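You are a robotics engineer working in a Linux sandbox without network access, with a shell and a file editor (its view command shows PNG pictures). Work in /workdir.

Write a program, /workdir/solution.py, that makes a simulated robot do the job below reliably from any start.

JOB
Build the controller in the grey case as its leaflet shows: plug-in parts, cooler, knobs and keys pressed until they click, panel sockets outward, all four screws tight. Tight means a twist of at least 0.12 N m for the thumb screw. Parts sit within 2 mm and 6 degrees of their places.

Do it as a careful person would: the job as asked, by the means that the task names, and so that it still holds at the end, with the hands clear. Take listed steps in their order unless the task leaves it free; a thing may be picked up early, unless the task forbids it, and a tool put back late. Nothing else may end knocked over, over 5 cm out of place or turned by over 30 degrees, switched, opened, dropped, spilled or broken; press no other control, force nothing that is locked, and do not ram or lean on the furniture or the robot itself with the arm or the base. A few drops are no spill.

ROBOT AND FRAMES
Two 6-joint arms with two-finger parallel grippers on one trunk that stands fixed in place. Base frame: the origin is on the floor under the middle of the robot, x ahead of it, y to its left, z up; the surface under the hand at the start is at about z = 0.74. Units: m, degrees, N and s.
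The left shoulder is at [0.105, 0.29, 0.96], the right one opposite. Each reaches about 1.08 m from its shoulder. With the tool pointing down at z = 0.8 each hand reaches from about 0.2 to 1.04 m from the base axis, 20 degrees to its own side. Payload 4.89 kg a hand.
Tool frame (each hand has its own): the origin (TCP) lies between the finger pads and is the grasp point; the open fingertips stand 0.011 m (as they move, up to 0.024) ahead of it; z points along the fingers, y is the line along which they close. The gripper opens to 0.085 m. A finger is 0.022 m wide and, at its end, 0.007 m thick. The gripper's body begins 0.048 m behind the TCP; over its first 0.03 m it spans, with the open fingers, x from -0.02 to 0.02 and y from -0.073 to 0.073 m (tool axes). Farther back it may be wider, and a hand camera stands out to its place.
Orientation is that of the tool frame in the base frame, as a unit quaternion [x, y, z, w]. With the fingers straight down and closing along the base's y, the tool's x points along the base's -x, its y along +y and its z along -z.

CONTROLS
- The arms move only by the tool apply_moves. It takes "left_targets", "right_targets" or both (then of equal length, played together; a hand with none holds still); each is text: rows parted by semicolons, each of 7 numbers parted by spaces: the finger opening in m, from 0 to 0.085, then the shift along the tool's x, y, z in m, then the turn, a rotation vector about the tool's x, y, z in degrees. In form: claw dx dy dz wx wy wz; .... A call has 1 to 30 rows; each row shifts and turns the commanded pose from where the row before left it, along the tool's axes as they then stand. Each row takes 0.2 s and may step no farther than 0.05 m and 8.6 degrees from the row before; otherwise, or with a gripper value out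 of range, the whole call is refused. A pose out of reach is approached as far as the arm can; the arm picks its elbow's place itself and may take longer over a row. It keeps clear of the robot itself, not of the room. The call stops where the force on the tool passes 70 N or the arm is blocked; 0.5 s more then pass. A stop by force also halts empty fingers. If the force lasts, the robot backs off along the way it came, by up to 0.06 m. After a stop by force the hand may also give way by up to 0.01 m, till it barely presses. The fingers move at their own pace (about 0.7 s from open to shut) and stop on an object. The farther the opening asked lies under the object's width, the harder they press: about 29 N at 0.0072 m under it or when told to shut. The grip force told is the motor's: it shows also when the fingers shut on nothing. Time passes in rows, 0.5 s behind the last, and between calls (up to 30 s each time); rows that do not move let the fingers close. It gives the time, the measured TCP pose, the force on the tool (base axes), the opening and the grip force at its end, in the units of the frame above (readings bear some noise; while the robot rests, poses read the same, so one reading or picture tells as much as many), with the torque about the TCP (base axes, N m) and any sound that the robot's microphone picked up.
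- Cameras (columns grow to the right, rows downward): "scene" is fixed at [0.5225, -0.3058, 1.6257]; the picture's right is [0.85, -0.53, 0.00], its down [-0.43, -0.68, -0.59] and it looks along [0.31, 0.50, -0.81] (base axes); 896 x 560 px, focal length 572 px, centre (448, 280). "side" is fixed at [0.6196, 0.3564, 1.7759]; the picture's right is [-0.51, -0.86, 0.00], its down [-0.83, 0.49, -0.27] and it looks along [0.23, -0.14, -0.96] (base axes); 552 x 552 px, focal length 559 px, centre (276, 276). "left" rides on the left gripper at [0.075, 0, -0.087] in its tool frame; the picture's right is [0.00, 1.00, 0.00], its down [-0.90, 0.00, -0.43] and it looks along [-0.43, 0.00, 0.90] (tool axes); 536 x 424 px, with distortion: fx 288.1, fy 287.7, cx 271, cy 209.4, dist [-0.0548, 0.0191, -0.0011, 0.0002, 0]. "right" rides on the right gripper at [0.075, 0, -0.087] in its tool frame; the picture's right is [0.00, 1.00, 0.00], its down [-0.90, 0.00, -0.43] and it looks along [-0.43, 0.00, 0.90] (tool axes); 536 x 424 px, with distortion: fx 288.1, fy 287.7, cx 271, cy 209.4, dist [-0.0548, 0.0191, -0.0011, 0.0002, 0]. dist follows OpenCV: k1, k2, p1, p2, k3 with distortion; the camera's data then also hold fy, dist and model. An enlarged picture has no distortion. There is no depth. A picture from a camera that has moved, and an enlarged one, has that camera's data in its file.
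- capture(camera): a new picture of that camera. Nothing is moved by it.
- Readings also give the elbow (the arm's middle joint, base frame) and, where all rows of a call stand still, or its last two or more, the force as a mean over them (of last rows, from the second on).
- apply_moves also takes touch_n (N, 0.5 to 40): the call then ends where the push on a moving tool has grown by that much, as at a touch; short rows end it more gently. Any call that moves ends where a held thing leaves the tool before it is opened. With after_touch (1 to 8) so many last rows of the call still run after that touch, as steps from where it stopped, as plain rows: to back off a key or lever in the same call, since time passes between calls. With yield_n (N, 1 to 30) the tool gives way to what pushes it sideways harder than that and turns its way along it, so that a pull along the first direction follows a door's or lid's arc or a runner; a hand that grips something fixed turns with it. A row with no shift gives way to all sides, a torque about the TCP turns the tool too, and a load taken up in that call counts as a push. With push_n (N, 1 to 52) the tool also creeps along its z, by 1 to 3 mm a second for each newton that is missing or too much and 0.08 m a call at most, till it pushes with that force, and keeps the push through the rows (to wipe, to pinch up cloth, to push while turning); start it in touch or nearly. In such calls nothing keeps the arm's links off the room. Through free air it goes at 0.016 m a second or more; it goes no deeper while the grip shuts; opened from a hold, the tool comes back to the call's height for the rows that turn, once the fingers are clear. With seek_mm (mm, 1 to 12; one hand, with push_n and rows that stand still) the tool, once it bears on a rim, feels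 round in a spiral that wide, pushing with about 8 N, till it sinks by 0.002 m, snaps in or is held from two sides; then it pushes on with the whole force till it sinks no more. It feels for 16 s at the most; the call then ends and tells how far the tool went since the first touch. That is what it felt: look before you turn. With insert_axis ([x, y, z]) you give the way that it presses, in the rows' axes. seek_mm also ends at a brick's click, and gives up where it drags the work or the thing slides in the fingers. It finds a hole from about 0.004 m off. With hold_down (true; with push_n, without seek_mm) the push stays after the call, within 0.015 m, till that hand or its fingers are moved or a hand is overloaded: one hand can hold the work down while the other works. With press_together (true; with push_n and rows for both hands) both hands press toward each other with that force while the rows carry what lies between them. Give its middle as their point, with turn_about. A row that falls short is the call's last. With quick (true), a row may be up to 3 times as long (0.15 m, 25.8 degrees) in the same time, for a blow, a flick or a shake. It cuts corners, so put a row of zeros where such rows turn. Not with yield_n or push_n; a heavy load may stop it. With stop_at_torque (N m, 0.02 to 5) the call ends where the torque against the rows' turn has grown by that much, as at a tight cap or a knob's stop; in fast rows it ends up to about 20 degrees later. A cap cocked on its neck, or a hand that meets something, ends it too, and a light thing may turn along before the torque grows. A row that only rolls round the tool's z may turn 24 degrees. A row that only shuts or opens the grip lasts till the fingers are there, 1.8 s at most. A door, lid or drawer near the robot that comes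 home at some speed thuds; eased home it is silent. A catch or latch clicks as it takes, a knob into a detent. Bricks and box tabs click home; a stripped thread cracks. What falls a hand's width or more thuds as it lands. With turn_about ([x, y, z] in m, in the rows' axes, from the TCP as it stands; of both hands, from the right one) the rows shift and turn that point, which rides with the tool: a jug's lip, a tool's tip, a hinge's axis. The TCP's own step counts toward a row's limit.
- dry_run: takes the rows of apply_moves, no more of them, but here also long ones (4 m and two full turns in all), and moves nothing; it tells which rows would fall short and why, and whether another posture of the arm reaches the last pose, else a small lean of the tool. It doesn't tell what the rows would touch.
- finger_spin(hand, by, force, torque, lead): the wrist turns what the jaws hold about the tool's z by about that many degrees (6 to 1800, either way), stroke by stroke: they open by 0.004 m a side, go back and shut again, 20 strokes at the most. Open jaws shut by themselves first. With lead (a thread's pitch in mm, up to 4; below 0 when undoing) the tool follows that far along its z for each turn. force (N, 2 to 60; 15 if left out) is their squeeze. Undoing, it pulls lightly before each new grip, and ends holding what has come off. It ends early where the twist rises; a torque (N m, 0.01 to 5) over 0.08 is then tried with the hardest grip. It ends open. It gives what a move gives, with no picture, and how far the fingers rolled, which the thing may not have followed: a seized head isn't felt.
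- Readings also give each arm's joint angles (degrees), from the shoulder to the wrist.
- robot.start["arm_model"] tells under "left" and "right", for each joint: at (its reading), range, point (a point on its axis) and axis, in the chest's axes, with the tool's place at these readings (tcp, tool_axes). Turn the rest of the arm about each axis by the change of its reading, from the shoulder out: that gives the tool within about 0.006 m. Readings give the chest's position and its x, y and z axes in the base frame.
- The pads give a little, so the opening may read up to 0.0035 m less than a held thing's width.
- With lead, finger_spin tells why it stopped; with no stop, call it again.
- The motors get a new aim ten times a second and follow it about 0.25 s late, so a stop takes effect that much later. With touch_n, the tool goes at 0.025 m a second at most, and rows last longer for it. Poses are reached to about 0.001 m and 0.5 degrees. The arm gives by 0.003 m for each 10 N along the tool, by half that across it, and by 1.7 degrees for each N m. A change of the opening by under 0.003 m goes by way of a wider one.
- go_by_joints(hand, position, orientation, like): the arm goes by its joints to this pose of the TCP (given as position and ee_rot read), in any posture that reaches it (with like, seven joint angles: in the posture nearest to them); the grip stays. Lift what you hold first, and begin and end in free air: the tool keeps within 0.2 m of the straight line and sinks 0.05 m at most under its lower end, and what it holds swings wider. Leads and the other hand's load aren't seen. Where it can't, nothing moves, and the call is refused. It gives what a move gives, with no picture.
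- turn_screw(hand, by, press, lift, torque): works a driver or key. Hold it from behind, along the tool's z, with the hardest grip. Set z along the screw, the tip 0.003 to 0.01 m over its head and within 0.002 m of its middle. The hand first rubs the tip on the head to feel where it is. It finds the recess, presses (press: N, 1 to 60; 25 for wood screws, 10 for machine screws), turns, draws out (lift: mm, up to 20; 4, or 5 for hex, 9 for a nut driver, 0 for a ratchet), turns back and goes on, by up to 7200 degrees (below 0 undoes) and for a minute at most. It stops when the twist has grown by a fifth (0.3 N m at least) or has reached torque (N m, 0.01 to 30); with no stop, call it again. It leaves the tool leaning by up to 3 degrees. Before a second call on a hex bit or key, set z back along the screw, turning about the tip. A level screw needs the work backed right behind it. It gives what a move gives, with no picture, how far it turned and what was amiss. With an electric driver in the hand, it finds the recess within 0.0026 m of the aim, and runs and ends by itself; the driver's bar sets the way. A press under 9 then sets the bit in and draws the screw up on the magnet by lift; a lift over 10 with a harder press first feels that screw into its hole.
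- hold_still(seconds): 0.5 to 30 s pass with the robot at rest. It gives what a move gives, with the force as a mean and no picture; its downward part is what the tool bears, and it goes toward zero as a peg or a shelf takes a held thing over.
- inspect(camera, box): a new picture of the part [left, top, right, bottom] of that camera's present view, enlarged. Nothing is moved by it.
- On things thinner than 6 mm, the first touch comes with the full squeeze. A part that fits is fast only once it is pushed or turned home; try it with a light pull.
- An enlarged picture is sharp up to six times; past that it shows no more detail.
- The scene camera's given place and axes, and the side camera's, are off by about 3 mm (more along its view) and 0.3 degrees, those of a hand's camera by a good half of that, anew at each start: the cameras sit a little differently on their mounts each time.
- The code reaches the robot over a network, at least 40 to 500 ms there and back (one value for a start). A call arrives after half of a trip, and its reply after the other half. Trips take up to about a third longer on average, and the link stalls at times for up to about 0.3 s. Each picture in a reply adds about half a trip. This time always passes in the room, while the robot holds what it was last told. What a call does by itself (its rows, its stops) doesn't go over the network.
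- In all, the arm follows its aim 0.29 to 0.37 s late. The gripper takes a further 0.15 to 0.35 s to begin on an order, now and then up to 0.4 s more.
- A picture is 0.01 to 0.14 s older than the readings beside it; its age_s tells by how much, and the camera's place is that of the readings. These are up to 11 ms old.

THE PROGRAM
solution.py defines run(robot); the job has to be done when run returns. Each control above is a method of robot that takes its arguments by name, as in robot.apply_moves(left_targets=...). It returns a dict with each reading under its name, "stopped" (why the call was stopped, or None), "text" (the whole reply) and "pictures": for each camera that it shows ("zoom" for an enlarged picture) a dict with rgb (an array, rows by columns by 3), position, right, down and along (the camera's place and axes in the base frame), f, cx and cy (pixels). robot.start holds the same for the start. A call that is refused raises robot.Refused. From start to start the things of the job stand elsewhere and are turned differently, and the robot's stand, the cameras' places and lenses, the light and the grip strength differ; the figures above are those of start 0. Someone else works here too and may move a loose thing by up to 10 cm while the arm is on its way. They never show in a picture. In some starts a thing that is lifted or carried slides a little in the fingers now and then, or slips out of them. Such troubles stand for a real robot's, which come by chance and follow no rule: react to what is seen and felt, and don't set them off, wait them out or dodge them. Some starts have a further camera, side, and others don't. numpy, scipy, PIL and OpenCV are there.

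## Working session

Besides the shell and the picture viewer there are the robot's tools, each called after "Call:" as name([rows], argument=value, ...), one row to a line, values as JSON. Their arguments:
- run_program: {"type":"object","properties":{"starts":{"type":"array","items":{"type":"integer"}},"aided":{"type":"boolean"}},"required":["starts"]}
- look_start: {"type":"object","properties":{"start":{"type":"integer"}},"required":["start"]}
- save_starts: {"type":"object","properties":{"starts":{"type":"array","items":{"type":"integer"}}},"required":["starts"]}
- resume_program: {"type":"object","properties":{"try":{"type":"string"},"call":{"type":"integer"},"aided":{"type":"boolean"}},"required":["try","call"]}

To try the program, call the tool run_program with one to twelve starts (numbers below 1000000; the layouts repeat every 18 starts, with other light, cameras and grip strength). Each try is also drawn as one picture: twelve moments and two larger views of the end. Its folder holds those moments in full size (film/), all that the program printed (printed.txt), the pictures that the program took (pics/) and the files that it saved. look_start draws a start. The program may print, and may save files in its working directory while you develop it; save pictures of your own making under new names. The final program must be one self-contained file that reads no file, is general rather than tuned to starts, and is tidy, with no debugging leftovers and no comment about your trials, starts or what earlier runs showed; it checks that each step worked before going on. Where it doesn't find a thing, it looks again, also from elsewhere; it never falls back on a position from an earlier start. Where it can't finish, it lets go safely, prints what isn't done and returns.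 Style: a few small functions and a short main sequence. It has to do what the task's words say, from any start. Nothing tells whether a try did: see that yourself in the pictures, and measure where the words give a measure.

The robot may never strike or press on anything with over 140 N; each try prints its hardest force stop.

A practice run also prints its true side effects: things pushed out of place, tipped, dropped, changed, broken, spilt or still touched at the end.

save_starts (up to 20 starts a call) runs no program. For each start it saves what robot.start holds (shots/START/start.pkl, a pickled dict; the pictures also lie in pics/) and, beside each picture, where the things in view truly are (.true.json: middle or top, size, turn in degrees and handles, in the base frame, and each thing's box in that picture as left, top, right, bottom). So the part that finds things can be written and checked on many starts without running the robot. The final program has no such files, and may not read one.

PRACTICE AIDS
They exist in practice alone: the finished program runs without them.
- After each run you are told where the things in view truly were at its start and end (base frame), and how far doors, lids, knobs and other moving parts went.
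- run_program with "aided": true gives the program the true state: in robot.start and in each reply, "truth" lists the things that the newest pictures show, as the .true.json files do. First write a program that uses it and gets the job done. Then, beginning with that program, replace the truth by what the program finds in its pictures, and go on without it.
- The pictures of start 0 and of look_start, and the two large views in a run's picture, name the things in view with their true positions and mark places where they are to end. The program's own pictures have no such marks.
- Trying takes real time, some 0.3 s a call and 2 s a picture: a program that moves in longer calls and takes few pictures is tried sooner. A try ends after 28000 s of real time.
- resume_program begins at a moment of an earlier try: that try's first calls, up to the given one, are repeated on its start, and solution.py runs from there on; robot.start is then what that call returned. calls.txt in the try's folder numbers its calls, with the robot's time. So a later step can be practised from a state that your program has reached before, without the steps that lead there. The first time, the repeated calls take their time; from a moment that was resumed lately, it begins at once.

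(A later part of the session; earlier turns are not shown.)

```bash
cd /workdir; ls; ls runs | tail -30; cat mk.sh; wc -l s/*.py; cat w/ev2; cat w/lg
```

```text
mk.sh
pics
runs
s
shots
solution.py
start0
w
026_start39
026_start40
027_start52
027_start53
027_start54
027_start55
027_start56
027_start57
027_start58
027_start59
027_start60
027_start61
027_start62
027_start63
028_start64
028_start65
028_start66
028_start67
028_start68
028_start69
028_start70
028_start71
029_start72
029_start73
029_start74
029_start75
029_start76
029_start77
029_start78
029_start79
#!/bin/bash
export LC_ALL=C
cd /workdir; cat s/*.py w/harness.py "$@" > solution.py; python3 -c "import ast;ast.parse(open('solution.py').read())"
  199 s/a_base.py
  122 s/b_shape.py
  157 s/c_model.py
  105 s/d_see.py
  212 s/e_find.py
  178 s/f_bench.py
  146 s/fa_plan.py
  410 s/g_act.py
   35 s/h_run.py
 1564 total
#!/bin/bash
# terse events
cd /workdir; W=400 w/ev "$@" | grep -v "\] down\|seek\|practice drop\|slide case\|== drag" | python3 -c "
import sys,re
out=[];nn=0
for l in sys.stdin:
    l=l.strip()
    if 'None None' in l: nn+=1; continue
    l=re.sub(r' \d+s\]',']',l); l=re.sub(r'(\d\d\d)\.\d*',r'\1',l); l=re.sub(r'[()\[\],\x27]','',l); l=re.sub(' +',' ',l)
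    print((f'(none x{nn}) ' if nn else '')+l); nn=0
"
#!/bin/bash
# lg run [from] [to]: compact log
cd /workdir; awk -v a=${2:-0} -v b=${3:-99999} '{n=substr($1,2)+0; if (n>=a && n<=b) print}' runs/$1*/log.txt | sed -E 's/the force on the tool changed by as much as was asked; the commanded pose now lies on the row.s line, as far along as the tool got/TOUCH/; s/ +/ /g; s/\[ /[/g; s/apply_ //' | cut -c1-${W:-260}
```

```bash
cd /workdir; cat s/g_act.py
```

```text
# ---------------------------------------------------------------- sliding things into reach

PARKED = tool(400, -500, 1050)
BEHIND_CASE = np.array([875, 160])


def slide(bench, thing, way, span, height, lean, force):
    """Holds the thing between the shut fingers of both hands, span apart, and slides it along the way."""
    hands = {bench.hand: -1, bench.helper: 1}

    def hold(side, slack, rise=0):
        fingertip = frame(side * (span / 2 + slack), 0, height + rise, 90, roll=10 * side)
        return fingertip @ tool(0, 0, 0, 0, lean) @ frame(z=-tip(0))

    def go(slack, rise=0, step=40):
        if not play({hand: path([hand.aim, thing.pose @ hold(side, slack, rise)], step) for hand, side in hands.items()}):
            raise Trouble(f'a hand was stopped beside the {thing.name}')

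    for hand in hands:
        hand.opening = 0
    go(7, 100)
    go(7, step=15)
    for squeeze in 2, 4, 5.5, 7:
        go(-squeeze)
        if sum((thing.pose[:3, 0] * side) @ hand.force for hand, side in hands.items()) > 2 * force:
            break
    poses = path([thing.pose, *way], 8)
    play({hand: [pose @ hold(side, -squeeze) for pose in poses] for hand, side in hands.items()})
    thing.offset = way[-1]
    go(7)
    go(7, 120)
    bench.helper.move(PARKED)


def outline(thing, pose, margin=0):
    return carried(pose, rim(0, 0, 0, *np.add(thing.size, 2 * margin)).edges[:, :3])


def bring_case(bench):
    case, board, cover = (bench.things[name] for name in ('case', 'board', 'cover'))
    y = (outline(board, board.home_pose)[:, 1].min() + outline(cover, cover.home_pose)[:, 1].max()) / 2
    bench.hover(case, viewpoint(np.array([0, 0, 20]), 90, 8, 260))
    goal = frame(680, y, bench.table, -90)
    if norm(between(case.pose, goal)) > 12:
        slide(bench, case, [goal], 221.2, 36, 25, 11)


def lane(bench):
    """The poses by which the panel pad passes the cover to the room behind the case."""
    pad, cover = bench.things['panel pad'], bench.things['cover']
    (_, y, z), yaw = pad.pose[:3, 3], heading(pad.pose)

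    def clear(pose):
        return not (abs(carried(inv(cover.home_pose), outline(pad, pose, 10))[:, :2]) < np.divide(cover.size, 2)).all(1).any()

    way = [pad.pose]
    for k in np.linspace(0, 1, 7)[1:]:
        poses = [frame(x, y + k * (BEHIND_CASE[1] - y), z, yaw + min(1, 2 * k) * (-90 - yaw))
                 for x in range(BEHIND_CASE[0], 1000, 5)]
        way.append(next(filter(clear, poses), poses[-1]))
    return way


def is_brought(pad):
    return norm(pad.pose[:2, 3] - BEHIND_CASE) < 35


def bring_panel_pad(bench):
    pad = bench.things['panel pad']
    if not is_brought(pad):
        bench.hover(pad, viewpoint(np.zeros(3), 75, 18, 260))
        way = lane(bench)
        bench.trail = bench.trail or way
        slide(bench, pad, way, 220.8, -6.5, 12, 8)


def return_panel_pad(bench):
    pad = bench.things['panel pad']
    if bench.trail and norm(between(pad.pose, bench.trail[0])) > 20:
        bench.hover(pad, viewpoint(np.zeros(3), 75, 18, 260))
        slide(bench, pad, bench.trail[::-1], 220.8, -6.5, 12, 8)


def bring_parts_pad(bench):
    """Draws the pad nearer by the power brick, which sits in its middle, if its far row is hard to reach."""
    hand, pad, brick = bench.hand, bench.things['parts pad'], bench.things['power brick']
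    far = max(norm(t.pose[:2, 3] - SHOULDER[:2]) for t in bench.parts if t.base is pad)
    if far > 890:
        approach(bench, brick)
        close_on(bench, brick)
        shift = frame(-min(far - 885, 40))
        hand.move(shift @ hand.aim, step=5, rest=1)
        pad.offset = shift @ pad.offset
        hand.grip(brick.width + 9)
        hand.move(raised(hand.aim, 40))


# ---------------------------------------------------------------- taking and putting down

AS_TAKEN, AS_SLID, LOOSELY = (1, 1, 0, 0, 0, 0), (0.3, 0.3, 3, 0, 0.7, 0), (3, 1, 3, 1, 3, 1)
AROUND = [(0, 0), (1, 0), (-1, 0), (0, 1), (0, -1), (1, 1), (-1, -1), (1, -1), (-1, 1), (2, 0), (-2, 0), (0, 2), (0, -2)]


def approach(bench, part):
    """Goes over the part where it waits, and makes sure that it is there."""
    above = raised(part.pose @ part.grasp, 55)
    if part.base:
        bench.hover(part.base, inv(part.base.pose) @ above, part.width + 7)
    else:
        bench.travel(above, part.width + 7)
    if not bench.look(part):
        raise Trouble(f'the {part.name} is not where it was')
    part.pinch = usual_pinch(part)


def close_on(bench, part):
    """Goes around the part and takes it; a part that lies is taken as low as the ground allows."""
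    hand, grasp, lower = bench.hand, part.pose @ part.pinch.grasp, 1.5 * (part.pose[2, 2] < 0.5)
    bench.misses.append(grasp)
    hand.move(grasp @ frame(z=-25))
    hand.settle(raised(grasp @ frame(z=-24), -lower), 0.7)
    if hand.feel(raised(grasp, -lower), 3 if part.astray else 25) > 2 + 2 * lower:
        raise Trouble(f'the fingers met something by the {part.name}')
    hand.take(part.pinch.width)
    bench.misses.clear()


def fetch(bench, part):
    """Takes the part by the pinch chosen for it and lifts it."""
    hand = bench.hand
    if part.astray:
        bench.travel(raised(part.pose @ part.pinch.grasp @ frame(z=-25), 30), part.pinch.opening)
    close_on(bench, part)
    miss = between(part.pose @ part.pinch.grasp, hand.at) * [1, 0, 1, 0, 1, 0]
    note('grasp', between(part.pose @ part.pinch.grasp, hand.at), hand.gap)
    part.base, part.offset = hand, inv(part.pinch.grasp @ twist(miss))
    if bench.helper.held:
        withdraw(bench.helper)
    in_hand(bench, part, AS_TAKEN)
    hand.move(raised(hand.aim, 15), step=5)


def in_hand(bench, part, doubt):
    """Corrects by a picture how the part lies in the fingers; a far slide counts only if it fits clearly better."""
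    shape, doubt = part.shape.at(part.offset), LOOSELY if part.size else doubt
    picture = bench.picture(shape.at(bench.hand.at).edges[:, :3])
    near, far = (fit([picture], shape, picture.tool, bench.error, doubt=doubt, reach=reach, spans=(10, 7, 5, 3, 3))
                 for reach in (0, 30))
    found = far if far.share > near.share + 0.1 else near
    if found.share > 0.4:
        part.offset = inv(picture.tool) @ found.pose @ part.offset


def let_go(hand, part):
    part.base, part.offset, part.astray = None, part.pose, True
    hand.grip(min(part.pinch.width + 8, 85))


def feel_in(hand, poses, above, below, **options):
    """Feels down from above each of these poses in turn; tells whether it got in at one."""
    for pose in poses:
        hand.settle(raised(pose, above), 0.35)
        short = hand.feel(raised(pose, -below), **options)
        note('down', round(short, 1), (hand.at - poses[0])[:3, 3])
        if short < 3.5:
            return True
    return False


def put_down(bench, part):
    """Lowers the part to its resting place, feeling for the pocket if it has one."""
    hand, rest = bench.hand, part.pinch.rest
    bench.travel(raised(rest @ inv(part.offset), 55))
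    in_hand(bench, part, (1.5, 0.3, 1.5, 0.5, 3, 0.5))
    goal, lead = rest @ inv(part.offset), min(part.lead, 15) + 2
    hand.move(raised(goal, lead + 2), step=15)
    shifts = 0.9 * carried(frame(yaw=heading(rest)), [(*step, 0) for step in AROUND + AROUND[:1]])
    feel_in(hand, [frame(*shift) @ goal for shift in shifts], lead, 1)
    let_go(hand, part)
    hand.move(raised(hand.aim, 45), step=15)


def drag(bench, part):
    """Draws a part that the fingers cannot get around into the open, with the fingertips on top of it."""
    hand, way = bench.hand, best_drag(bench.relief(part), part)
    if way is None:
        raise DeadEnd(f'the {part.name} lies where the fingers cannot get it')
    touch, shift = way
    note('drag', touch[:3, 3], shift)
    bench.travel(raised(touch, 25), 0)
    hand.feel(raised(touch, -6), 3)
    hand.move(frame(*shift) @ hand.aim, step=5, push_n=5)
    hand.aim = hand.at
    part.offset = frame(*shift) @ part.offset


def make_room(bench, part):
    """Takes the panel pad away if the part lies in front of it or behind it; else draws the part out."""
    pad = bench.things['panel pad']
    x, y, z = carried(inv(pad.pose) @ part.pose, part.shape.bounds()[0])
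    if is_brought(pad) and abs(x) < 160 and 70 < abs(y) < 130 and z < 15:
        return_panel_pad(bench)
    else:
        drag(bench, part)


# ---------------------------------------------------------------- turning a flat part upright between the hands

MEETING = tool(680, 0, 960, 45, 90)


def roll_to(helper, roll, back=0):
    now = between(MEETING, helper.aim)[5]
    helper.move(*[MEETING @ frame(z=-back, yaw=yaw) for yaw in np.linspace(now, roll, 4)], rest=1)


def withdraw(helper):
    helper.grip(32)
    helper.move(helper.aim @ frame(z=-90))
    roll_to(helper, 0, 150)
    helper.move(PARKED)


def hand_over(bench, part):
    """The right hand takes the part by one end and rolls it upright."""
    hand, helper, grasp = bench.hand, bench.helper, inv(part.offset)
    end = -np.sign(grasp[0, 3] + carried(grasp, (40, 0, -90))[0])
    hold = tool(end * part.end[0], 0, part.end[1], 90 + 90 * end, 90) @ frame(z=-tip(0))
    roll = min(range(-165, 166, 5), key=lambda roll: (MEETING @ frame(yaw=roll) @ inv(hold) @ grasp)[2, 2])
    bench.travel(MEETING @ frame(yaw=roll) @ inv(hold) @ grasp)
    helper.move(MEETING @ frame(z=-150), opening=32)
    roll_to(helper, roll, 40)
    if helper.feel(part.pose @ hold, 5) > 3:
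        raise Trouble(f'the right hand met something by the {part.name}')
    helper.take(2.4)
    part.base, part.offset = helper, inv(hold)
    hand.grip(part.pinch.width + 16)
    hand.move(hand.aim @ frame(z=-130))
    roll_to(helper, 0)


def sight_in_helper(bench, part):
    """Looks how the part lies in the right hand, and rolls it over if it is upside down."""
    for _ in range(3):
        pictures = bench.close_ups(carried(part.pose, part.shape.bounds()[0]), 120)
        found = best_fit(pictures, part, [part.pose], bench.error, Shape(), lambda found: found.share > 0.5)
        if found:
            part.offset = min((inv(bench.helper.at) @ found.pose @ turn for turn in part.alike), key=lambda pose: pose[2, 0])
            if found.pose[2, 2] > 0:
                part.pinch = usual_pinch(part)
                return
            roll_to(bench.helper, 168 if abs(between(MEETING, bench.helper.aim)[5]) < 90 else 0)
    raise Trouble(f'the {part.name} is not to be seen in the right hand')


# ---------------------------------------------------------------- building in

def enter_grooves(hand, part, goal):
    """A panel pivots in the fingers if one end misses its groove, so it is felt in, shifting one end or the other."""
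    poses = [goal @ frame(0, (a + b) / 2, 0, (a - b) * 0.3) for a, b in AROUND * 2]
    if not feel_in(hand, [raised(pose, part.lead) for pose in poses], 4, 8, step=1, force=1.8):
        raise Trouble(f'the {part.name} does not find its grooves')


def insert(bench, part):
    """Brings the held part into its guides and pushes it down them."""
    hand, host, clicks = bench.hand, part.host, bench.hand.clicks
    clear_of_walls = frame(x=-5 if part.name == 'fan' else 0) @ part.seat
    above = raised(clear_of_walls @ inv(part.offset), 62)
    if part.name == 'cover':
        bench.travel(host.pose @ above)
    else:
        bench.hover(host, above)
    in_hand(bench, part, AS_SLID)
    goal, way_down = (host.pose @ pose @ inv(part.offset) for pose in (part.seat, clear_of_walls))
    hand.move(raised(way_down, 62))
    if hand.feel(raised(way_down, part.lead + 4), 15, 8) > 6:
        raise Trouble(f'the {part.name} met something over its place')
    if 'panel' in part.name:
        enter_grooves(hand, part, goal)
    else:
        hand.settle(raised(goal, part.lead + 3))
    note('over', between(goal, hand.at))
    short = hand.push(10, goal)
    note('light', between(goal, hand.at), hand.clicks - clicks)
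    if short > part.slack and 'panel' not in part.name:
        short = hand.push(12, goal, seek_mm=3)
        note('seek', between(goal, hand.at), hand.clicks - clicks)
    if hand.clicks == clicks and not -5 < short < part.slack + 1:
        raise Trouble(f'the {part.name} does not go into its place')
    for force in 15, 20:
        if part.latches and hand.clicks == clicks:
            hand.push(force, goal)
            note('hard', force, between(goal, hand.at), hand.clicks - clicks)


def tighten(bench, part):
    hand = bench.hand
    hand.held = 0
    for _ in range(7):
        hand.read(bench.robot.finger_spin(hand='left', by=1800, torque=0.18, lead=0.7))
        hand.aim = hand.at
        if hand.stopped:
            return
    raise DeadEnd(f'the {part.name} does not get tight')


def press(bench, part):
    """Presses on the part with the shut fingers; tells whether it then stands at the height of its seat."""
    hand = bench.hand
    top = part.host.pose @ part.seat @ tool(*part.grasp[:2, 3], part.top + tip(0), heading(part.grasp) + 180)
    hand.move(raised(top, 12), rest=1)
    hand.grip(0)
    short = hand.push(35 if part.latches else 8, top)
    note('top', between(top, hand.at))
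    return abs(short) < 1.8


def in_grooves(bench, part):
    """Tells from above whether both ends of the panel are in their grooves."""
    bench.hover(part.host, viewpoint(part.seat[:3, 3] * (1, 0.8, 1), 90, 0, 260))
    part.offset = part.host.pose @ part.seat
    found = bench.sees(part, (0, 10, 0, 0, 0, 5))
    note('grooves', between(part.offset, found.pose), found.share)
    return found.share > 0.3 and abs(carried(inv(part.offset) @ found.pose, [(-90, 0, 0), (90, 0, 0)])[:, 1]).max() < 2.8


def place(bench, part):
    hand, clicks = bench.hand, bench.hand.clicks
    insert(bench, part)
    if 'screw' in part.name:
        tighten(bench, part)
    let_go(hand, part)
    seated = (part.latches and hand.clicks > clicks) or press(bench, part)
    hand.move(raised(hand.aim, 50), rest=1)
    if not seated or 'panel' in part.name and not in_grooves(bench, part):
        raise (DeadEnd if 'screw' in part.name else Trouble)(f'the {part.name} does not sit right')
    part.base, part.offset = part.host, part.seat


def pick_up(bench, part):
    """Gets the part into the left hand, wherever it is; a part that lies wedged is only drawn out."""
    over_host = viewpoint(part.seat[:3, 3] / 2, 90, 0, 240)
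    if part.base is bench.helper:
        sight_in_helper(bench, part)
    elif part.astray:
        bench.locate(part)
        bench.travel(part.host.pose @ over_host)
        bench.look(part.host)
        part.pinch = best_pinch(bench, part)
        note('plan', part.pose[:3, 3], round(part.pose[2, 2], 2), part.pinch and (round(part.pinch.width), round(part.pinch.worth), (part.pose @ part.pinch.grasp)[2, 2].round(2), None if part.pinch.rest is None else (part.pinch.rest[:3, 3].round(), part.pinch.rest[2, 2].round(), (part.pinch.rest @ part.pinch.grasp)[2, 2].round(2))))
        if part.pinch is None:
            return make_room(bench, part)
    else:
        if part.base is bench.things['panel pad']:
            insist(bring_panel_pad, bench)
        if part.name == 'cover':
            bench.hover(part.host, over_host)
        approach(bench, part)
    fetch(bench, part)


def back_off(bench):
    """Frees both hands after a step that did not work."""
    hand, helper = bench.hand, bench.helper
    for arm in hand, helper:
        arm.aim = arm.at
    if helper.at[2, 2] > -0.5 and not helper.held:
        withdraw(helper)
    elif not helper.held:
        helper.move(raised(helper.aim, max(0, bench.table + 160 - helper.aim[2, 3])), PARKED)
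    hand.move(raised(hand.aim, max(20, bench.table + 135 - hand.aim[2, 3])), step=20)


def build_in(bench, part):
    hand, failures = bench.hand, 0
    bench.overviews.append(bench.overview())
    for _ in range(14):
        try:
            if part.base in (hand, bench.helper) and not part.base.held:
                part.base, part.offset, part.astray = None, part.pose, True
            if part.base is not hand:
                pick_up(bench, part)
            if part.base is not hand:
                continue
            if part.pinch.grasp is part.grasp and failures < 2:
                failures += 1
                return place(bench, part)
            failures = 0
            (hand_over if part.pinch.rest is None else put_down)(bench, part)
        except Trouble as trouble:
            note('TROUBLE', trouble)
            part.astray = True
            insist(back_off, bench)
    raise DeadEnd(f'the {part.name} could not be built in')


def insist(step, bench):
    """Does the step, and again if it did not work."""
    for last in False, False, True:
        try:
            return step(bench)
        except Trouble as trouble:
            note('TROUBLE', step.__name__, trouble)
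            if last:
                raise DeadEnd(trouble) from trouble
            if step is not back_off:
                back_off(bench)
```

```bash
cd /workdir; cat s/h_run.py; cat s/a_base.py; cat s/f_bench.py
```

```text
def get_to_know(bench):
    bench.helper.move(PARKED)
    bench.survey(*[thing for thing in bench.things.values() if thing.size])
    bench.calibrate()


def clear_away(bench):
    """Puts down what a hand still holds and the panel pad back, and takes the hands away."""
    for part in bench.parts:
        if part.base is bench.helper and bench.helper.held:
            pick_up(bench, part)
        if part.base is bench.hand and bench.hand.held:
            if part.pinch.rest is None:
                part.pinch = part.pinch._replace(rest=frame(*next(free_spots(bench.relief(part))), bench.table + 8, 0, 0, 90))
            put_down(bench, part)
    return_panel_pad(bench)
    bench.travel(tool(600, 480, bench.table + 300), 85)


def run(robot):
    bench = Bench(robot)
    before = {'board': [get_to_know, bring_case], 'power brick': [bring_parts_pad], 'black panel': [bring_case, bring_panel_pad]}
    try:
        for part in bench.parts:
            for step in before.get(part.name, []):
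                insist(step, bench)
            build_in(bench, part)
    except (DeadEnd, robot.Refused) as reason:
        print(f'Stopped: {reason}. Not built in:', ', '.join(p.name for p in bench.parts if p.base is not p.host))
    try:
        insist(clear_away, bench)
    except (DeadEnd, robot.Refused) as reason:
        print(f'Not cleared away: {reason}.')
"""Builds the controller in the grey case as its leaflet shows.

Lengths are in mm, angles in degrees, poses are 4 x 4 matrices. Each thing has its own frame:
x to the right, y to the back, z up. The left hand builds; the right one helps to slide things.
"""
import itertools
from collections import namedtuple
from dataclasses import dataclass, field
from functools import lru_cache

import cv2
import numpy as np
from numpy.linalg import inv, norm
from scipy.optimize import least_squares
from scipy.spatial.transform import Rotation

TABLE, TABLE_EDGE, LEAFLET = 740, 578, 1020
SHOULDER = np.array([60, 420, 960])
DOWN = np.diag([-1.0, 1, -1, 1])


class Trouble(Exception):
    """A step did not work, but may be tried again."""


class DeadEnd(Exception):
    """The job cannot go on."""


# ---------------------------------------------------------------- poses

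def frame(x=0, y=0, z=0, yaw=0, pitch=0, roll=0):
    pose = np.eye(4)
    pose[:3, :3] = Rotation.from_euler('ZYX', [yaw, pitch, roll], degrees=True).as_matrix()
    pose[:3, 3] = x, y, z
    return pose


def twist(step):
    """The pose of a shift and a rotation vector."""
    pose = np.eye(4)
    pose[:3, :3] = Rotation.from_rotvec(step[3:], degrees=True).as_matrix()
    pose[:3, 3] = step[:3]
    return pose


def between(a, b):
    """The shift and the rotation vector from pose a to pose b, in a's axes."""
    step = inv(a) @ b
    return np.r_[step[:3, 3], Rotation.from_matrix(step[:3, :3]).as_rotvec(degrees=True)]


def carried(pose, points):
    return np.asarray(points, float) @ pose[:3, :3].T + pose[:3, 3]


def heading(pose):
    return np.degrees(np.arctan2(pose[1, 0], pose[0, 0]))


def raised(pose, by):
    return frame(z=by) @ pose


def tool(x, y, z, yaw=0, lean=0):
    """A tool pose with the fingers down; they point along the heading yaw by the lean."""
    return frame(x, y, z, yaw, -lean) @ DOWN


def path(stations, step):
    """The poses, one a row, along straight lines from the first station through the others."""
    poses = []
    for start, goal in zip(stations, stations[1:]):
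        way = between(start, goal)
        n = int(np.ceil(max(norm(way[:3]) / step, norm(way[3:]) / min(8, step / 2), 0.01)))
        poses += [start @ twist(way * i / n) for i in range(1, n + 1)]
    return poses


def tip(gap):
    """How far the fingertips stand ahead of the TCP."""
    return np.interp(gap, [0, 20, 40, 60, 85], [24.6, 24.7, 23.1, 19.6, 11.7])


# ---------------------------------------------------------------- arms

Posture = namedtuple('Posture', 'short roll heading forearm bend')


def posture(pose):
    """For a pose of the left tool: how far the arm is short of it, the wrist's roll, the arm's heading,
    the forearm's end, and the sine of the wrist's bend."""
    wrist = carried(pose, (0, 0, -242)) - SHOULDER
    turn = np.arctan2(wrist[1], wrist[0]) + np.arcsin(134 / norm(wrist[:2]))
    across = np.array([-np.sin(turn), np.cos(turn), 0])
    bend = norm(np.cross(pose[:3, 2], across))
    link = np.cross(pose[:3, 2], across) / bend
    roll = np.arctan2(-link @ pose[:3, 1], -link @ pose[:3, 0])
    end = wrist + 134 * across - 100 * link
    return Posture(norm(end) - 812, np.degrees(roll), np.degrees(turn), SHOULDER + end, bend)


def within_reach(pose):
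    """The pose, drawn toward the shoulder as far as it must be."""
    way = pose[:2, 3] - SHOULDER[:2]
    return frame(*-1.1 * max(posture(pose).short, 0) * way / norm(way)) @ pose


class Hand:
    """One arm: its commanded pose (aim), its measured pose (at), its fingers and the width they hold."""

    def __init__(self, robot, side):
        self.robot, self.side, self.clicks, self.held = robot, side, 0, 0
        self.read(robot.start)
        self.aim, self.opening = self.at, min(self.gap, 85)

    def read(self, reply):
        self.at = frame(*np.multiply(reply[self.side + '_position'], 1000))
        self.at[:3, :3] = Rotation.from_quat(reply[self.side + '_ee_rot']).as_matrix()
        self.force = np.array(reply[self.side + '_ft_force'])
        self.gap = reply[self.side + '_finger_gap'] * 1000
        self.stopped, self.text = reply.get('stopped'), reply.get('text', '')
        self.clicks += 'snap' in self.text.partition('heard')[2] or 'click' in self.text.partition('heard')[2]

    @property
    def pose(self):
        return self.at

    def rows(self, poses):
        steps = [between(a, b) for a, b in zip([self.aim, *poses], poses)]
        return '; '.join(' '.join(f'{v:.6f}' for v in [self.opening / 1000, *s[:3] / 1000, *s[3:]]) for s in steps)

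    def move(self, *goals, opening=None, step=40, rest=0, **options):
        """Goes through the goals; tells whether it got to the end."""
        self.opening = self.opening if opening is None else opening
        poses = path([self.aim, *(goals or [self.aim])], step)
        return play({self: poses + poses[-1:] * rest}, **options)

    def grip(self, opening):
        self.held = 0
        self.move(opening=opening)

    def take(self, width):
        """Shuts the fingers on a thing of this width."""
        opening = self.opening
        self.grip(0)
        if self.gap < 1 or abs(self.gap - width) > 3.5:
            self.grip(opening)
            raise Trouble('the fingers did not get the part as they should')
        self.held = self.gap

    def settle(self, goal, within=0.45):
        """Each move lands a little off, so it bobs up and down till it stands right over the goal."""
        for i in range(14):
            self.move(raised(goal, 0.7 * (-1) ** i))
            if i:
                self.aim = self.aim @ twist(between(self.aim, self.at) * 0.35)
            if norm((goal - self.at)[:2, 3]) < within:
                return

    def feel(self, goal, step=1.5, force=4):
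        """Goes slowly to the goal or till it touches; gives how far it stays short."""
        self.move(goal, step=step, rest=1, touch_n=force)
        return norm((goal - self.aim)[:3, 3])

    def push(self, force, goal, **options):
        """Creeps along the fingers with this force till it gets no farther, then eases off.

        Gives how far it stays short of the goal.
        """
        for _ in range(5):
            before, clicks = self.at, self.clicks
            self.move(rest=9, push_n=force, **options)
            if options or self.clicks > clicks or between(before, self.at)[2] < 0.5 or between(goal, self.at)[2] > 2:
                break
        for _ in range(3):
            if self.force @ self.at[:3, 2] < -3:
                self.move(rest=7, push_n=1)
        self.aim = self.at
        return between(self.at, goal)[2]


def play(paths, **options):
    """Plays one path for each hand, together."""
    n = max(map(len, paths.values()))
    paths = {hand: poses + poses[-1:] * (n - len(poses)) for hand, poses in paths.items()}
    for i in range(0, n, 30):
        rows = {hand.side + '_targets': hand.rows(poses[i:i + 30]) for hand, poses in paths.items()}
        reply = next(iter(paths)).robot.apply_moves(**rows, **options)
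        cut_short = reply['stopped'] or 'out of reach' in reply['text']
        for hand, poses in paths.items():
            hand.read(reply)
            hand.aim = hand.at if cut_short else poses[:i + 30][-1]
            if hand.held and (hand.gap < 0.6 * hand.held or 'left the tool' in reply['text']):
                hand.held = 0
                raise Trouble('the part has slipped out of the fingers')
        if cut_short:
            return False
    return True


class Bench:
    """The two hands and what is known about the things in front of them."""

    def __init__(self, robot):
        self.robot, self.things = robot, make_things()
        self.hand, self.helper = Hand(robot, 'left'), Hand(robot, 'right')
        self.parts = [thing for thing in self.things.values() if isinstance(thing, Part)]
        self.error, self.table = np.zeros(7), TABLE
        self.overviews, self.trail, self.misses = [], [], []

    def whole(self, thing):
        """The thing's shape with all that is on it."""
        return thing.shape + join(self.whole(t).at(t.offset) for t in self.things.values() if t.base is thing)

    def around(self, thing):
        """All else that may hide the thing."""
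        return join(Shape(boxes=t.shape.boxes).at(t.pose) for t in self.things.values()
                    if t is not thing and t.root.offset is not None)

    def relief(self, part, fixed=False):
        """The relief of all but the part; if fixed, also without the parts that stand loose."""
        return Relief(join(t.shape.at(t.pose) for t in self.things.values() if t is not part and not
                           (fixed and t in self.parts and t.base is not t.host)), self.table)

    def picture(self, points=None):
        """A picture of the hand's camera, enlarged to those of the points that are in view."""
        low, high = np.zeros(2), np.array([536, 424])
        if points is not None:
            seen = carried(inv(self.hand.at @ MOUNT), points)
            pixels = seen[:, :2] / np.maximum(seen[:, 2:], 1) * 288 + (271, 209)
            pixels = np.clip(pixels, 0, (536, 330))
            half = high / 2 * np.clip(max((np.ptp(pixels, axis=0) + 30) / high), 0.45, 1)
            middle = np.clip((pixels.min(0) + pixels.max(0)) / 2, half, high - half)
            low, high = middle - half, middle + half
        reply = self.robot.inspect(camera='left', box=[int(v) for v in (*low, *high)])
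        return Picture(reply['pictures']['zoom'], self.hand.gap)

    def travel(self, goal, opening=None):
        """Goes up, across above all things, and to the goal, without rolling the wrist past its end."""
        hand, safe = self.hand, self.table + 135
        way = [raised(pose, max(0, safe - pose[2, 3])) for pose in (hand.aim, goal)]
        yaws = [arm.roll + arm.heading for arm in map(posture, way)]
        if np.ptp(yaws) > 150:
            way.insert(1, tool(*(way[0] + way[1])[:3, 3] / 2, np.mean(yaws)))
        elif norm(goal[:2, 3] - hand.aim[:2, 3]) < 15 and norm(between(hand.aim, goal)[3:]) < 10:
            way = []
        hand.opening = hand.opening if opening is None else opening
        poses = [within_reach(pose) for pose in path([hand.aim, *way, goal], 40)]
        if not play({hand: poses + poses[-1:]}):
            raise Trouble('the arm was stopped on its way')
        if norm(between(hand.aim, hand.at)[:3]) > 6:
            hand.aim = hand.at
            hand.move(poses[-1], rest=1)

    def survey(self, *things):
        """Finds these things afresh in pictures from high above; looks from elsewhere if one is missed."""
        for x, z, lean in (700, 390, 3), (640, 400, 12), (740, 330, -2):
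            pictures = []
            for y in sorted((450, 180, -60), key=lambda y: y * np.sign(180 - self.hand.at[1, 3])):
                self.travel(tool(x, y, self.table + z, 0, lean))
                pictures.append(self.picture())
            things = self.find(things, pictures)
            if not things:
                return
        raise Trouble(f'the {things[0].name} is not to be seen')

    def find(self, things, pictures):
        """Finds things that stand alone, where they were or else by their colour; gives those that are missed."""
        plans, missed = [colours(plan(pictures, self.error, self.table + z)) for z in (13, 48)], []
        for thing in things:
            guesses = [pose for masks in plans for pose in likely_places(masks[thing.colour], thing.size, self.table + thing.level)]
            found = max((fit(pictures, self.whole(thing), guess, self.error, self.around(thing), reach=12, spans=(7, 5, 5, 5))
                         for guess in [*guesses, thing.offset] if guess is not None), key=lambda found: found.share)
            if found.share > 0.66:
                thing.offset = found.pose
            else:
                missed.append(thing)
        return missed

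    def calibrate(self):
        """Learns how the camera sits on the hand, and the table's height, from four views of the board."""
        board, pictures = self.things['board'], []
        for yaw, lean, distance in (-90, 15, 230), (0, -10, 200), (90, 15, 230), (150, -5, 260):
            self.travel(viewpoint(carried(board.pose, (0, 0, 5)), yaw, lean, distance))
            pictures.append(self.picture(board.shape.at(board.pose).edges[:, :3]))
        doubt = [10, 10, 3, 0, 0, 5, 2, 2, 2, 0.3, 0.3, 0.3, 0.6]
        pose, error, share, _ = fit(pictures, board.shape, board.pose, self.error, doubt=doubt, spans=(14, 10, 7, 5, 3, 3, 3))
        if share < 0.8:
            raise Trouble('the board does not look as it should')
        rise = pose[2, 3] - board.pose[2, 3]
        for thing in self.things.values():
            if thing.size:
                thing.offset = raised(thing.offset, rise)
        board.offset, self.error, self.table = pose, error, self.table + rise
        for part in self.parts:
            if part.size:
                part.home[0].offset = part.pose @ inv(part.home[1])

    def sees(self, thing, doubt=FLAT):
        """The thing's fit in a close picture, near its expected pose."""
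        picture = self.picture(thing.shape.at(thing.pose).edges[:, :3])
        return fit([picture], thing.shape, thing.pose, self.error, self.around(thing), doubt, reach=14)

    def look(self, thing):
        """Corrects the thing's pose, or the case's if it is built in; tells whether the thing is there."""
        found = self.sees(thing)
        if found.share > 0.52:
            moved = thing.root if thing.base is getattr(thing, 'host', None) else thing
            moved.offset = moved.offset @ inv(moved.pose) @ found.pose @ inv(thing.pose) @ moved.pose
        return found.share > 0.52

    def hover(self, thing, spot, opening=None):
        """Goes to the spot, given in the thing's frame, and makes sure that the thing is still there."""
        for _ in range(3):
            self.travel(thing.pose @ spot, opening)
            if self.look(thing):
                return
            self.survey(thing.root)
        raise Trouble(f'the {thing.name} is not where it was seen')

    def overview(self):
        """Two pictures of the whole bench, always from the same places."""
        pictures = {}
        for y in sorted((425, 125), key=lambda y: abs(y - self.hand.at[1, 3])):
            self.travel(tool(790, y, self.table + 390, -90), 85)
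            self.hand.move(rest=1)
            pictures[y] = self.picture()
        return pictures

    def close_ups(self, point, radius):
        """Pictures of what lies within the radius around the point, from five sides."""
        pictures, arm = [], posture(tool(*point)).heading
        for yaw, lean in (-85, -20), (-95, 12), (5, 15), (105, 12), (160, -3):
            self.travel(viewpoint(point, arm + yaw, lean, 200 + 0.7 * radius), 85)
            pictures.append(self.picture(point + radius * np.r_[np.eye(3), -np.eye(3)]))
        return pictures

    def likely_spots(self, part, now):
        """Where the part was let go, where the bench has changed since it was at home, then all around its home."""
        yield carried(part.pose, part.shape.bounds()[0])[:2]
        home, radius = part.home_pose[:2, 3], part.shape.bounds()[1]
        levels, distance = self.relief(part, fixed=True).under(PLAN).clip(self.table).ravel() + 8, norm(PLAN - home, axis=2)
        for before in self.overviews[::-1]:
            heat = np.maximum(*[change(before[y], now[y], self.error, levels) for y in now])
            if heat[distance < radius].mean() > 0.5 or before is self.overviews[0]:
                break
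        yield from itertools.islice(hot_spots(heat * np.exp(-distance / 600), radius), 7)
        ring = np.reshape(np.meshgrid(*[np.arange(-2, 3) * (40 + 0.5 * radius)] * 2), (2, -1)).T
        yield from (home + step for step in sorted(ring, key=norm) if norm(step) < 115)

    def examine(self, part, spot, again=True):
        """The part's fit in close-ups of the spot, or None; one that lies far out in them is looked at again."""
        middle, radius = part.shape.bounds()
        level = np.clip(self.relief(part, fixed=True).under(spot), self.table, self.table + 52)
        found = sight(self.close_ups(np.r_[spot, level + 10], 28 + 1.1 * radius), self, part, spot)
        if again and found and 0.45 < found.share < 0.8 and norm(carried(found.pose, middle)[:2] - spot) > 20:
            return self.examine(part, carried(found.pose, middle)[:2], False)
        return found

    def locate(self, part):
        """Looks over the bench, then closely at one spot after the other till it has the part's pose."""
        part.base, part.offset, now, fits = None, part.pose, self.overview(), []
        self.find([thing for thing in self.things.values() if thing.size and thing not in self.parts], list(now.values()))
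        for i, spot in enumerate(self.likely_spots(part, now)):
            fits += filter(None, [self.examine(part, spot)])
            best = max(fits, key=lambda found: found.share, default=None)
            if best and best.share > max(0.64 - 0.025 * i, 0.5):
                part.offset = best.pose
                return
        raise DeadEnd(f'the {part.name} is nowhere to be seen')


def viewpoint(point, yaw, lean, distance):
    """The tool's pose whose camera looks at the point from this distance."""
    pose = tool(0, 0, 0, yaw, lean)
    return frame(*(point - carried(pose @ MOUNT, (0, 0, distance)))) @ pose
```

```bash
cd /workdir; w/ev2 029_start78 | tail -70; echo; ls runs/029_start78 | head -30; cat runs/029_start78/printed.txt | tail
```

```text
0 PLAN board fan blue panel screw 4
42 DROP board 6 9
60 SIGHT board 0.46 2061 673 190 777 6 main board 20.3 18
60 SIGHT board 0.59 2182 674 186 787 13 main board 9.6 18
71 SIGHT board 0.48 2080 676 190 780 7 main board 17.3 18
71 SIGHT board 0.94 2317 675 183 792 18 main board 3.4 18
73 plan 675 189 772 0.95 30 682 -0.95 663 396 755 1.0 -1.0
271 DROP fan 9 15
289 SIGHT fan 0.53 192 717 159 757 91 input card 19.1 0
289 SIGHT fan 0.54 192 716 159 757 91 input card 19.1 0
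(none x2) 322 SIGHT fan 0.99 610 838 200 744 90 case fan 0.8 90
324 plan 829 182 744 -0.0 40 60 -0.87 644 536 759 0.0 -0.5
337 == put_down fan
373 SIGHT fan 0.82 504 644 515 759 0 case fan 0.3 180
375 plan 644 515 779 1.0 40 542 -1.0 941 431 783 1.0 -1.0
383 TROUBLE the part has slipped out of the fingers
(none x2) 423 SIGHT fan 0.87 519 672 309 759 90 case fan 0.5 180
425 plan 672 309 779 1.0 40 653 -1.0 941 431 783 1.0 -1.0
487 == slide panel pad
558 DROP blue panel 2 10
576 SIGHT blue panel 0.86 445 829 154 771 91 input panel 0.8 90
578 plan 850 155 773 -0.01 42 64 -1.0 None
587 == hand_over blue panel
588 TROUBLE the part has slipped out of the fingers
606 SIGHT blue panel 0.43 930 762 128 763 163 input panel 28.3 90
606 SIGHT blue panel 0.42 925 761 138 763 163 output panel 22.0 1
(none x1) 628 SIGHT blue panel 0.77 1395 784 121 743 84 input panel 2.8 90
639 SIGHT blue panel 0.77 1327 784 121 743 85 input panel 3.1 90
641 plan 763 121 742 0.09 10 1 -0.76 None
651 == hand_over blue panel
652 TROUBLE the part has slipped out of the fingers
670 SIGHT blue panel 0.78 1254 780 116 743 93 input panel 0.3 90
681 SIGHT blue panel 0.82 1289 780 116 743 91 input panel 0.6 90
683 plan 801 117 740 -0.02 10 0 -0.82 None
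695 == hand_over blue panel
699 TROUBLE the right hand met something by the blue panel
704 == hand_over blue panel
708 TROUBLE the right hand met something by the blue panel
713 == hand_over blue panel
717 TROUBLE the right hand met something by the blue panel
722 == hand_over blue panel
726 TROUBLE the right hand met something by the blue panel
731 == hand_over blue panel
737 TROUBLE the fingers did not get the part as they should
742 == hand_over blue panel
748 TROUBLE the fingers did not get the part as they should
753 == hand_over blue panel
759 TROUBLE the fingers did not get the part as they should
764 == hand_over blue panel
770 TROUBLE the fingers did not get the part as they should
775 == hand_over blue panel
781 TROUBLE the fingers did not get the part as they should
786 == hand_over blue panel
792 TROUBLE the fingers did not get the part as they should
797 == hand_over blue panel
803 TROUBLE the fingers did not get the part as they should
808 DEADEND the blue panel could not be built in
808 == put_down blue panel
810 TROUBLE clear_away the arm was stopped on its way
812 == put_down blue panel
813 TROUBLE clear_away the arm was stopped on its way
815 == put_down blue panel
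816 TROUBLE clear_away the arm was stopped on its way
816 real 1955

calls.txt
film
film.png
fit0007_<genexpr>.jpg
fit0015_calibrate.jpg
fit0017_sees.jpg
fit0034_sees.jpg
fit0039_<genexpr>.jpg
fit0050_<genexpr>.jpg
fit0073_sees.jpg
fit0079_<genexpr>.jpg
fit0082_sees.jpg
fit0083_<genexpr>.jpg
fit0104_sees.jpg
fit0105_sees.jpg
fit0114_<genexpr>.jpg
fit0117_sees.jpg
fit0118_<genexpr>.jpg
fit0146_sees.jpg
fit0147_sees.jpg
fit0152_<genexpr>.jpg
fit0155_sees.jpg
fit0156_<genexpr>.jpg
fit0173_sees.jpg
fit0174_sees.jpg
fit0179_<genexpr>.jpg
fit0182_sees.jpg
fit0183_<genexpr>.jpg
fit0200_sees.jpg
fit0201_sees.jpg
DEADEND the blue panel could not be built in
Stopped: the blue panel could not be built in. Not built in: blue panel, cover, screw 1, screw 2, screw 3, screw 4, left knob, right knob, red key, green key
Not cleared away: the arm was stopped on its way.
```

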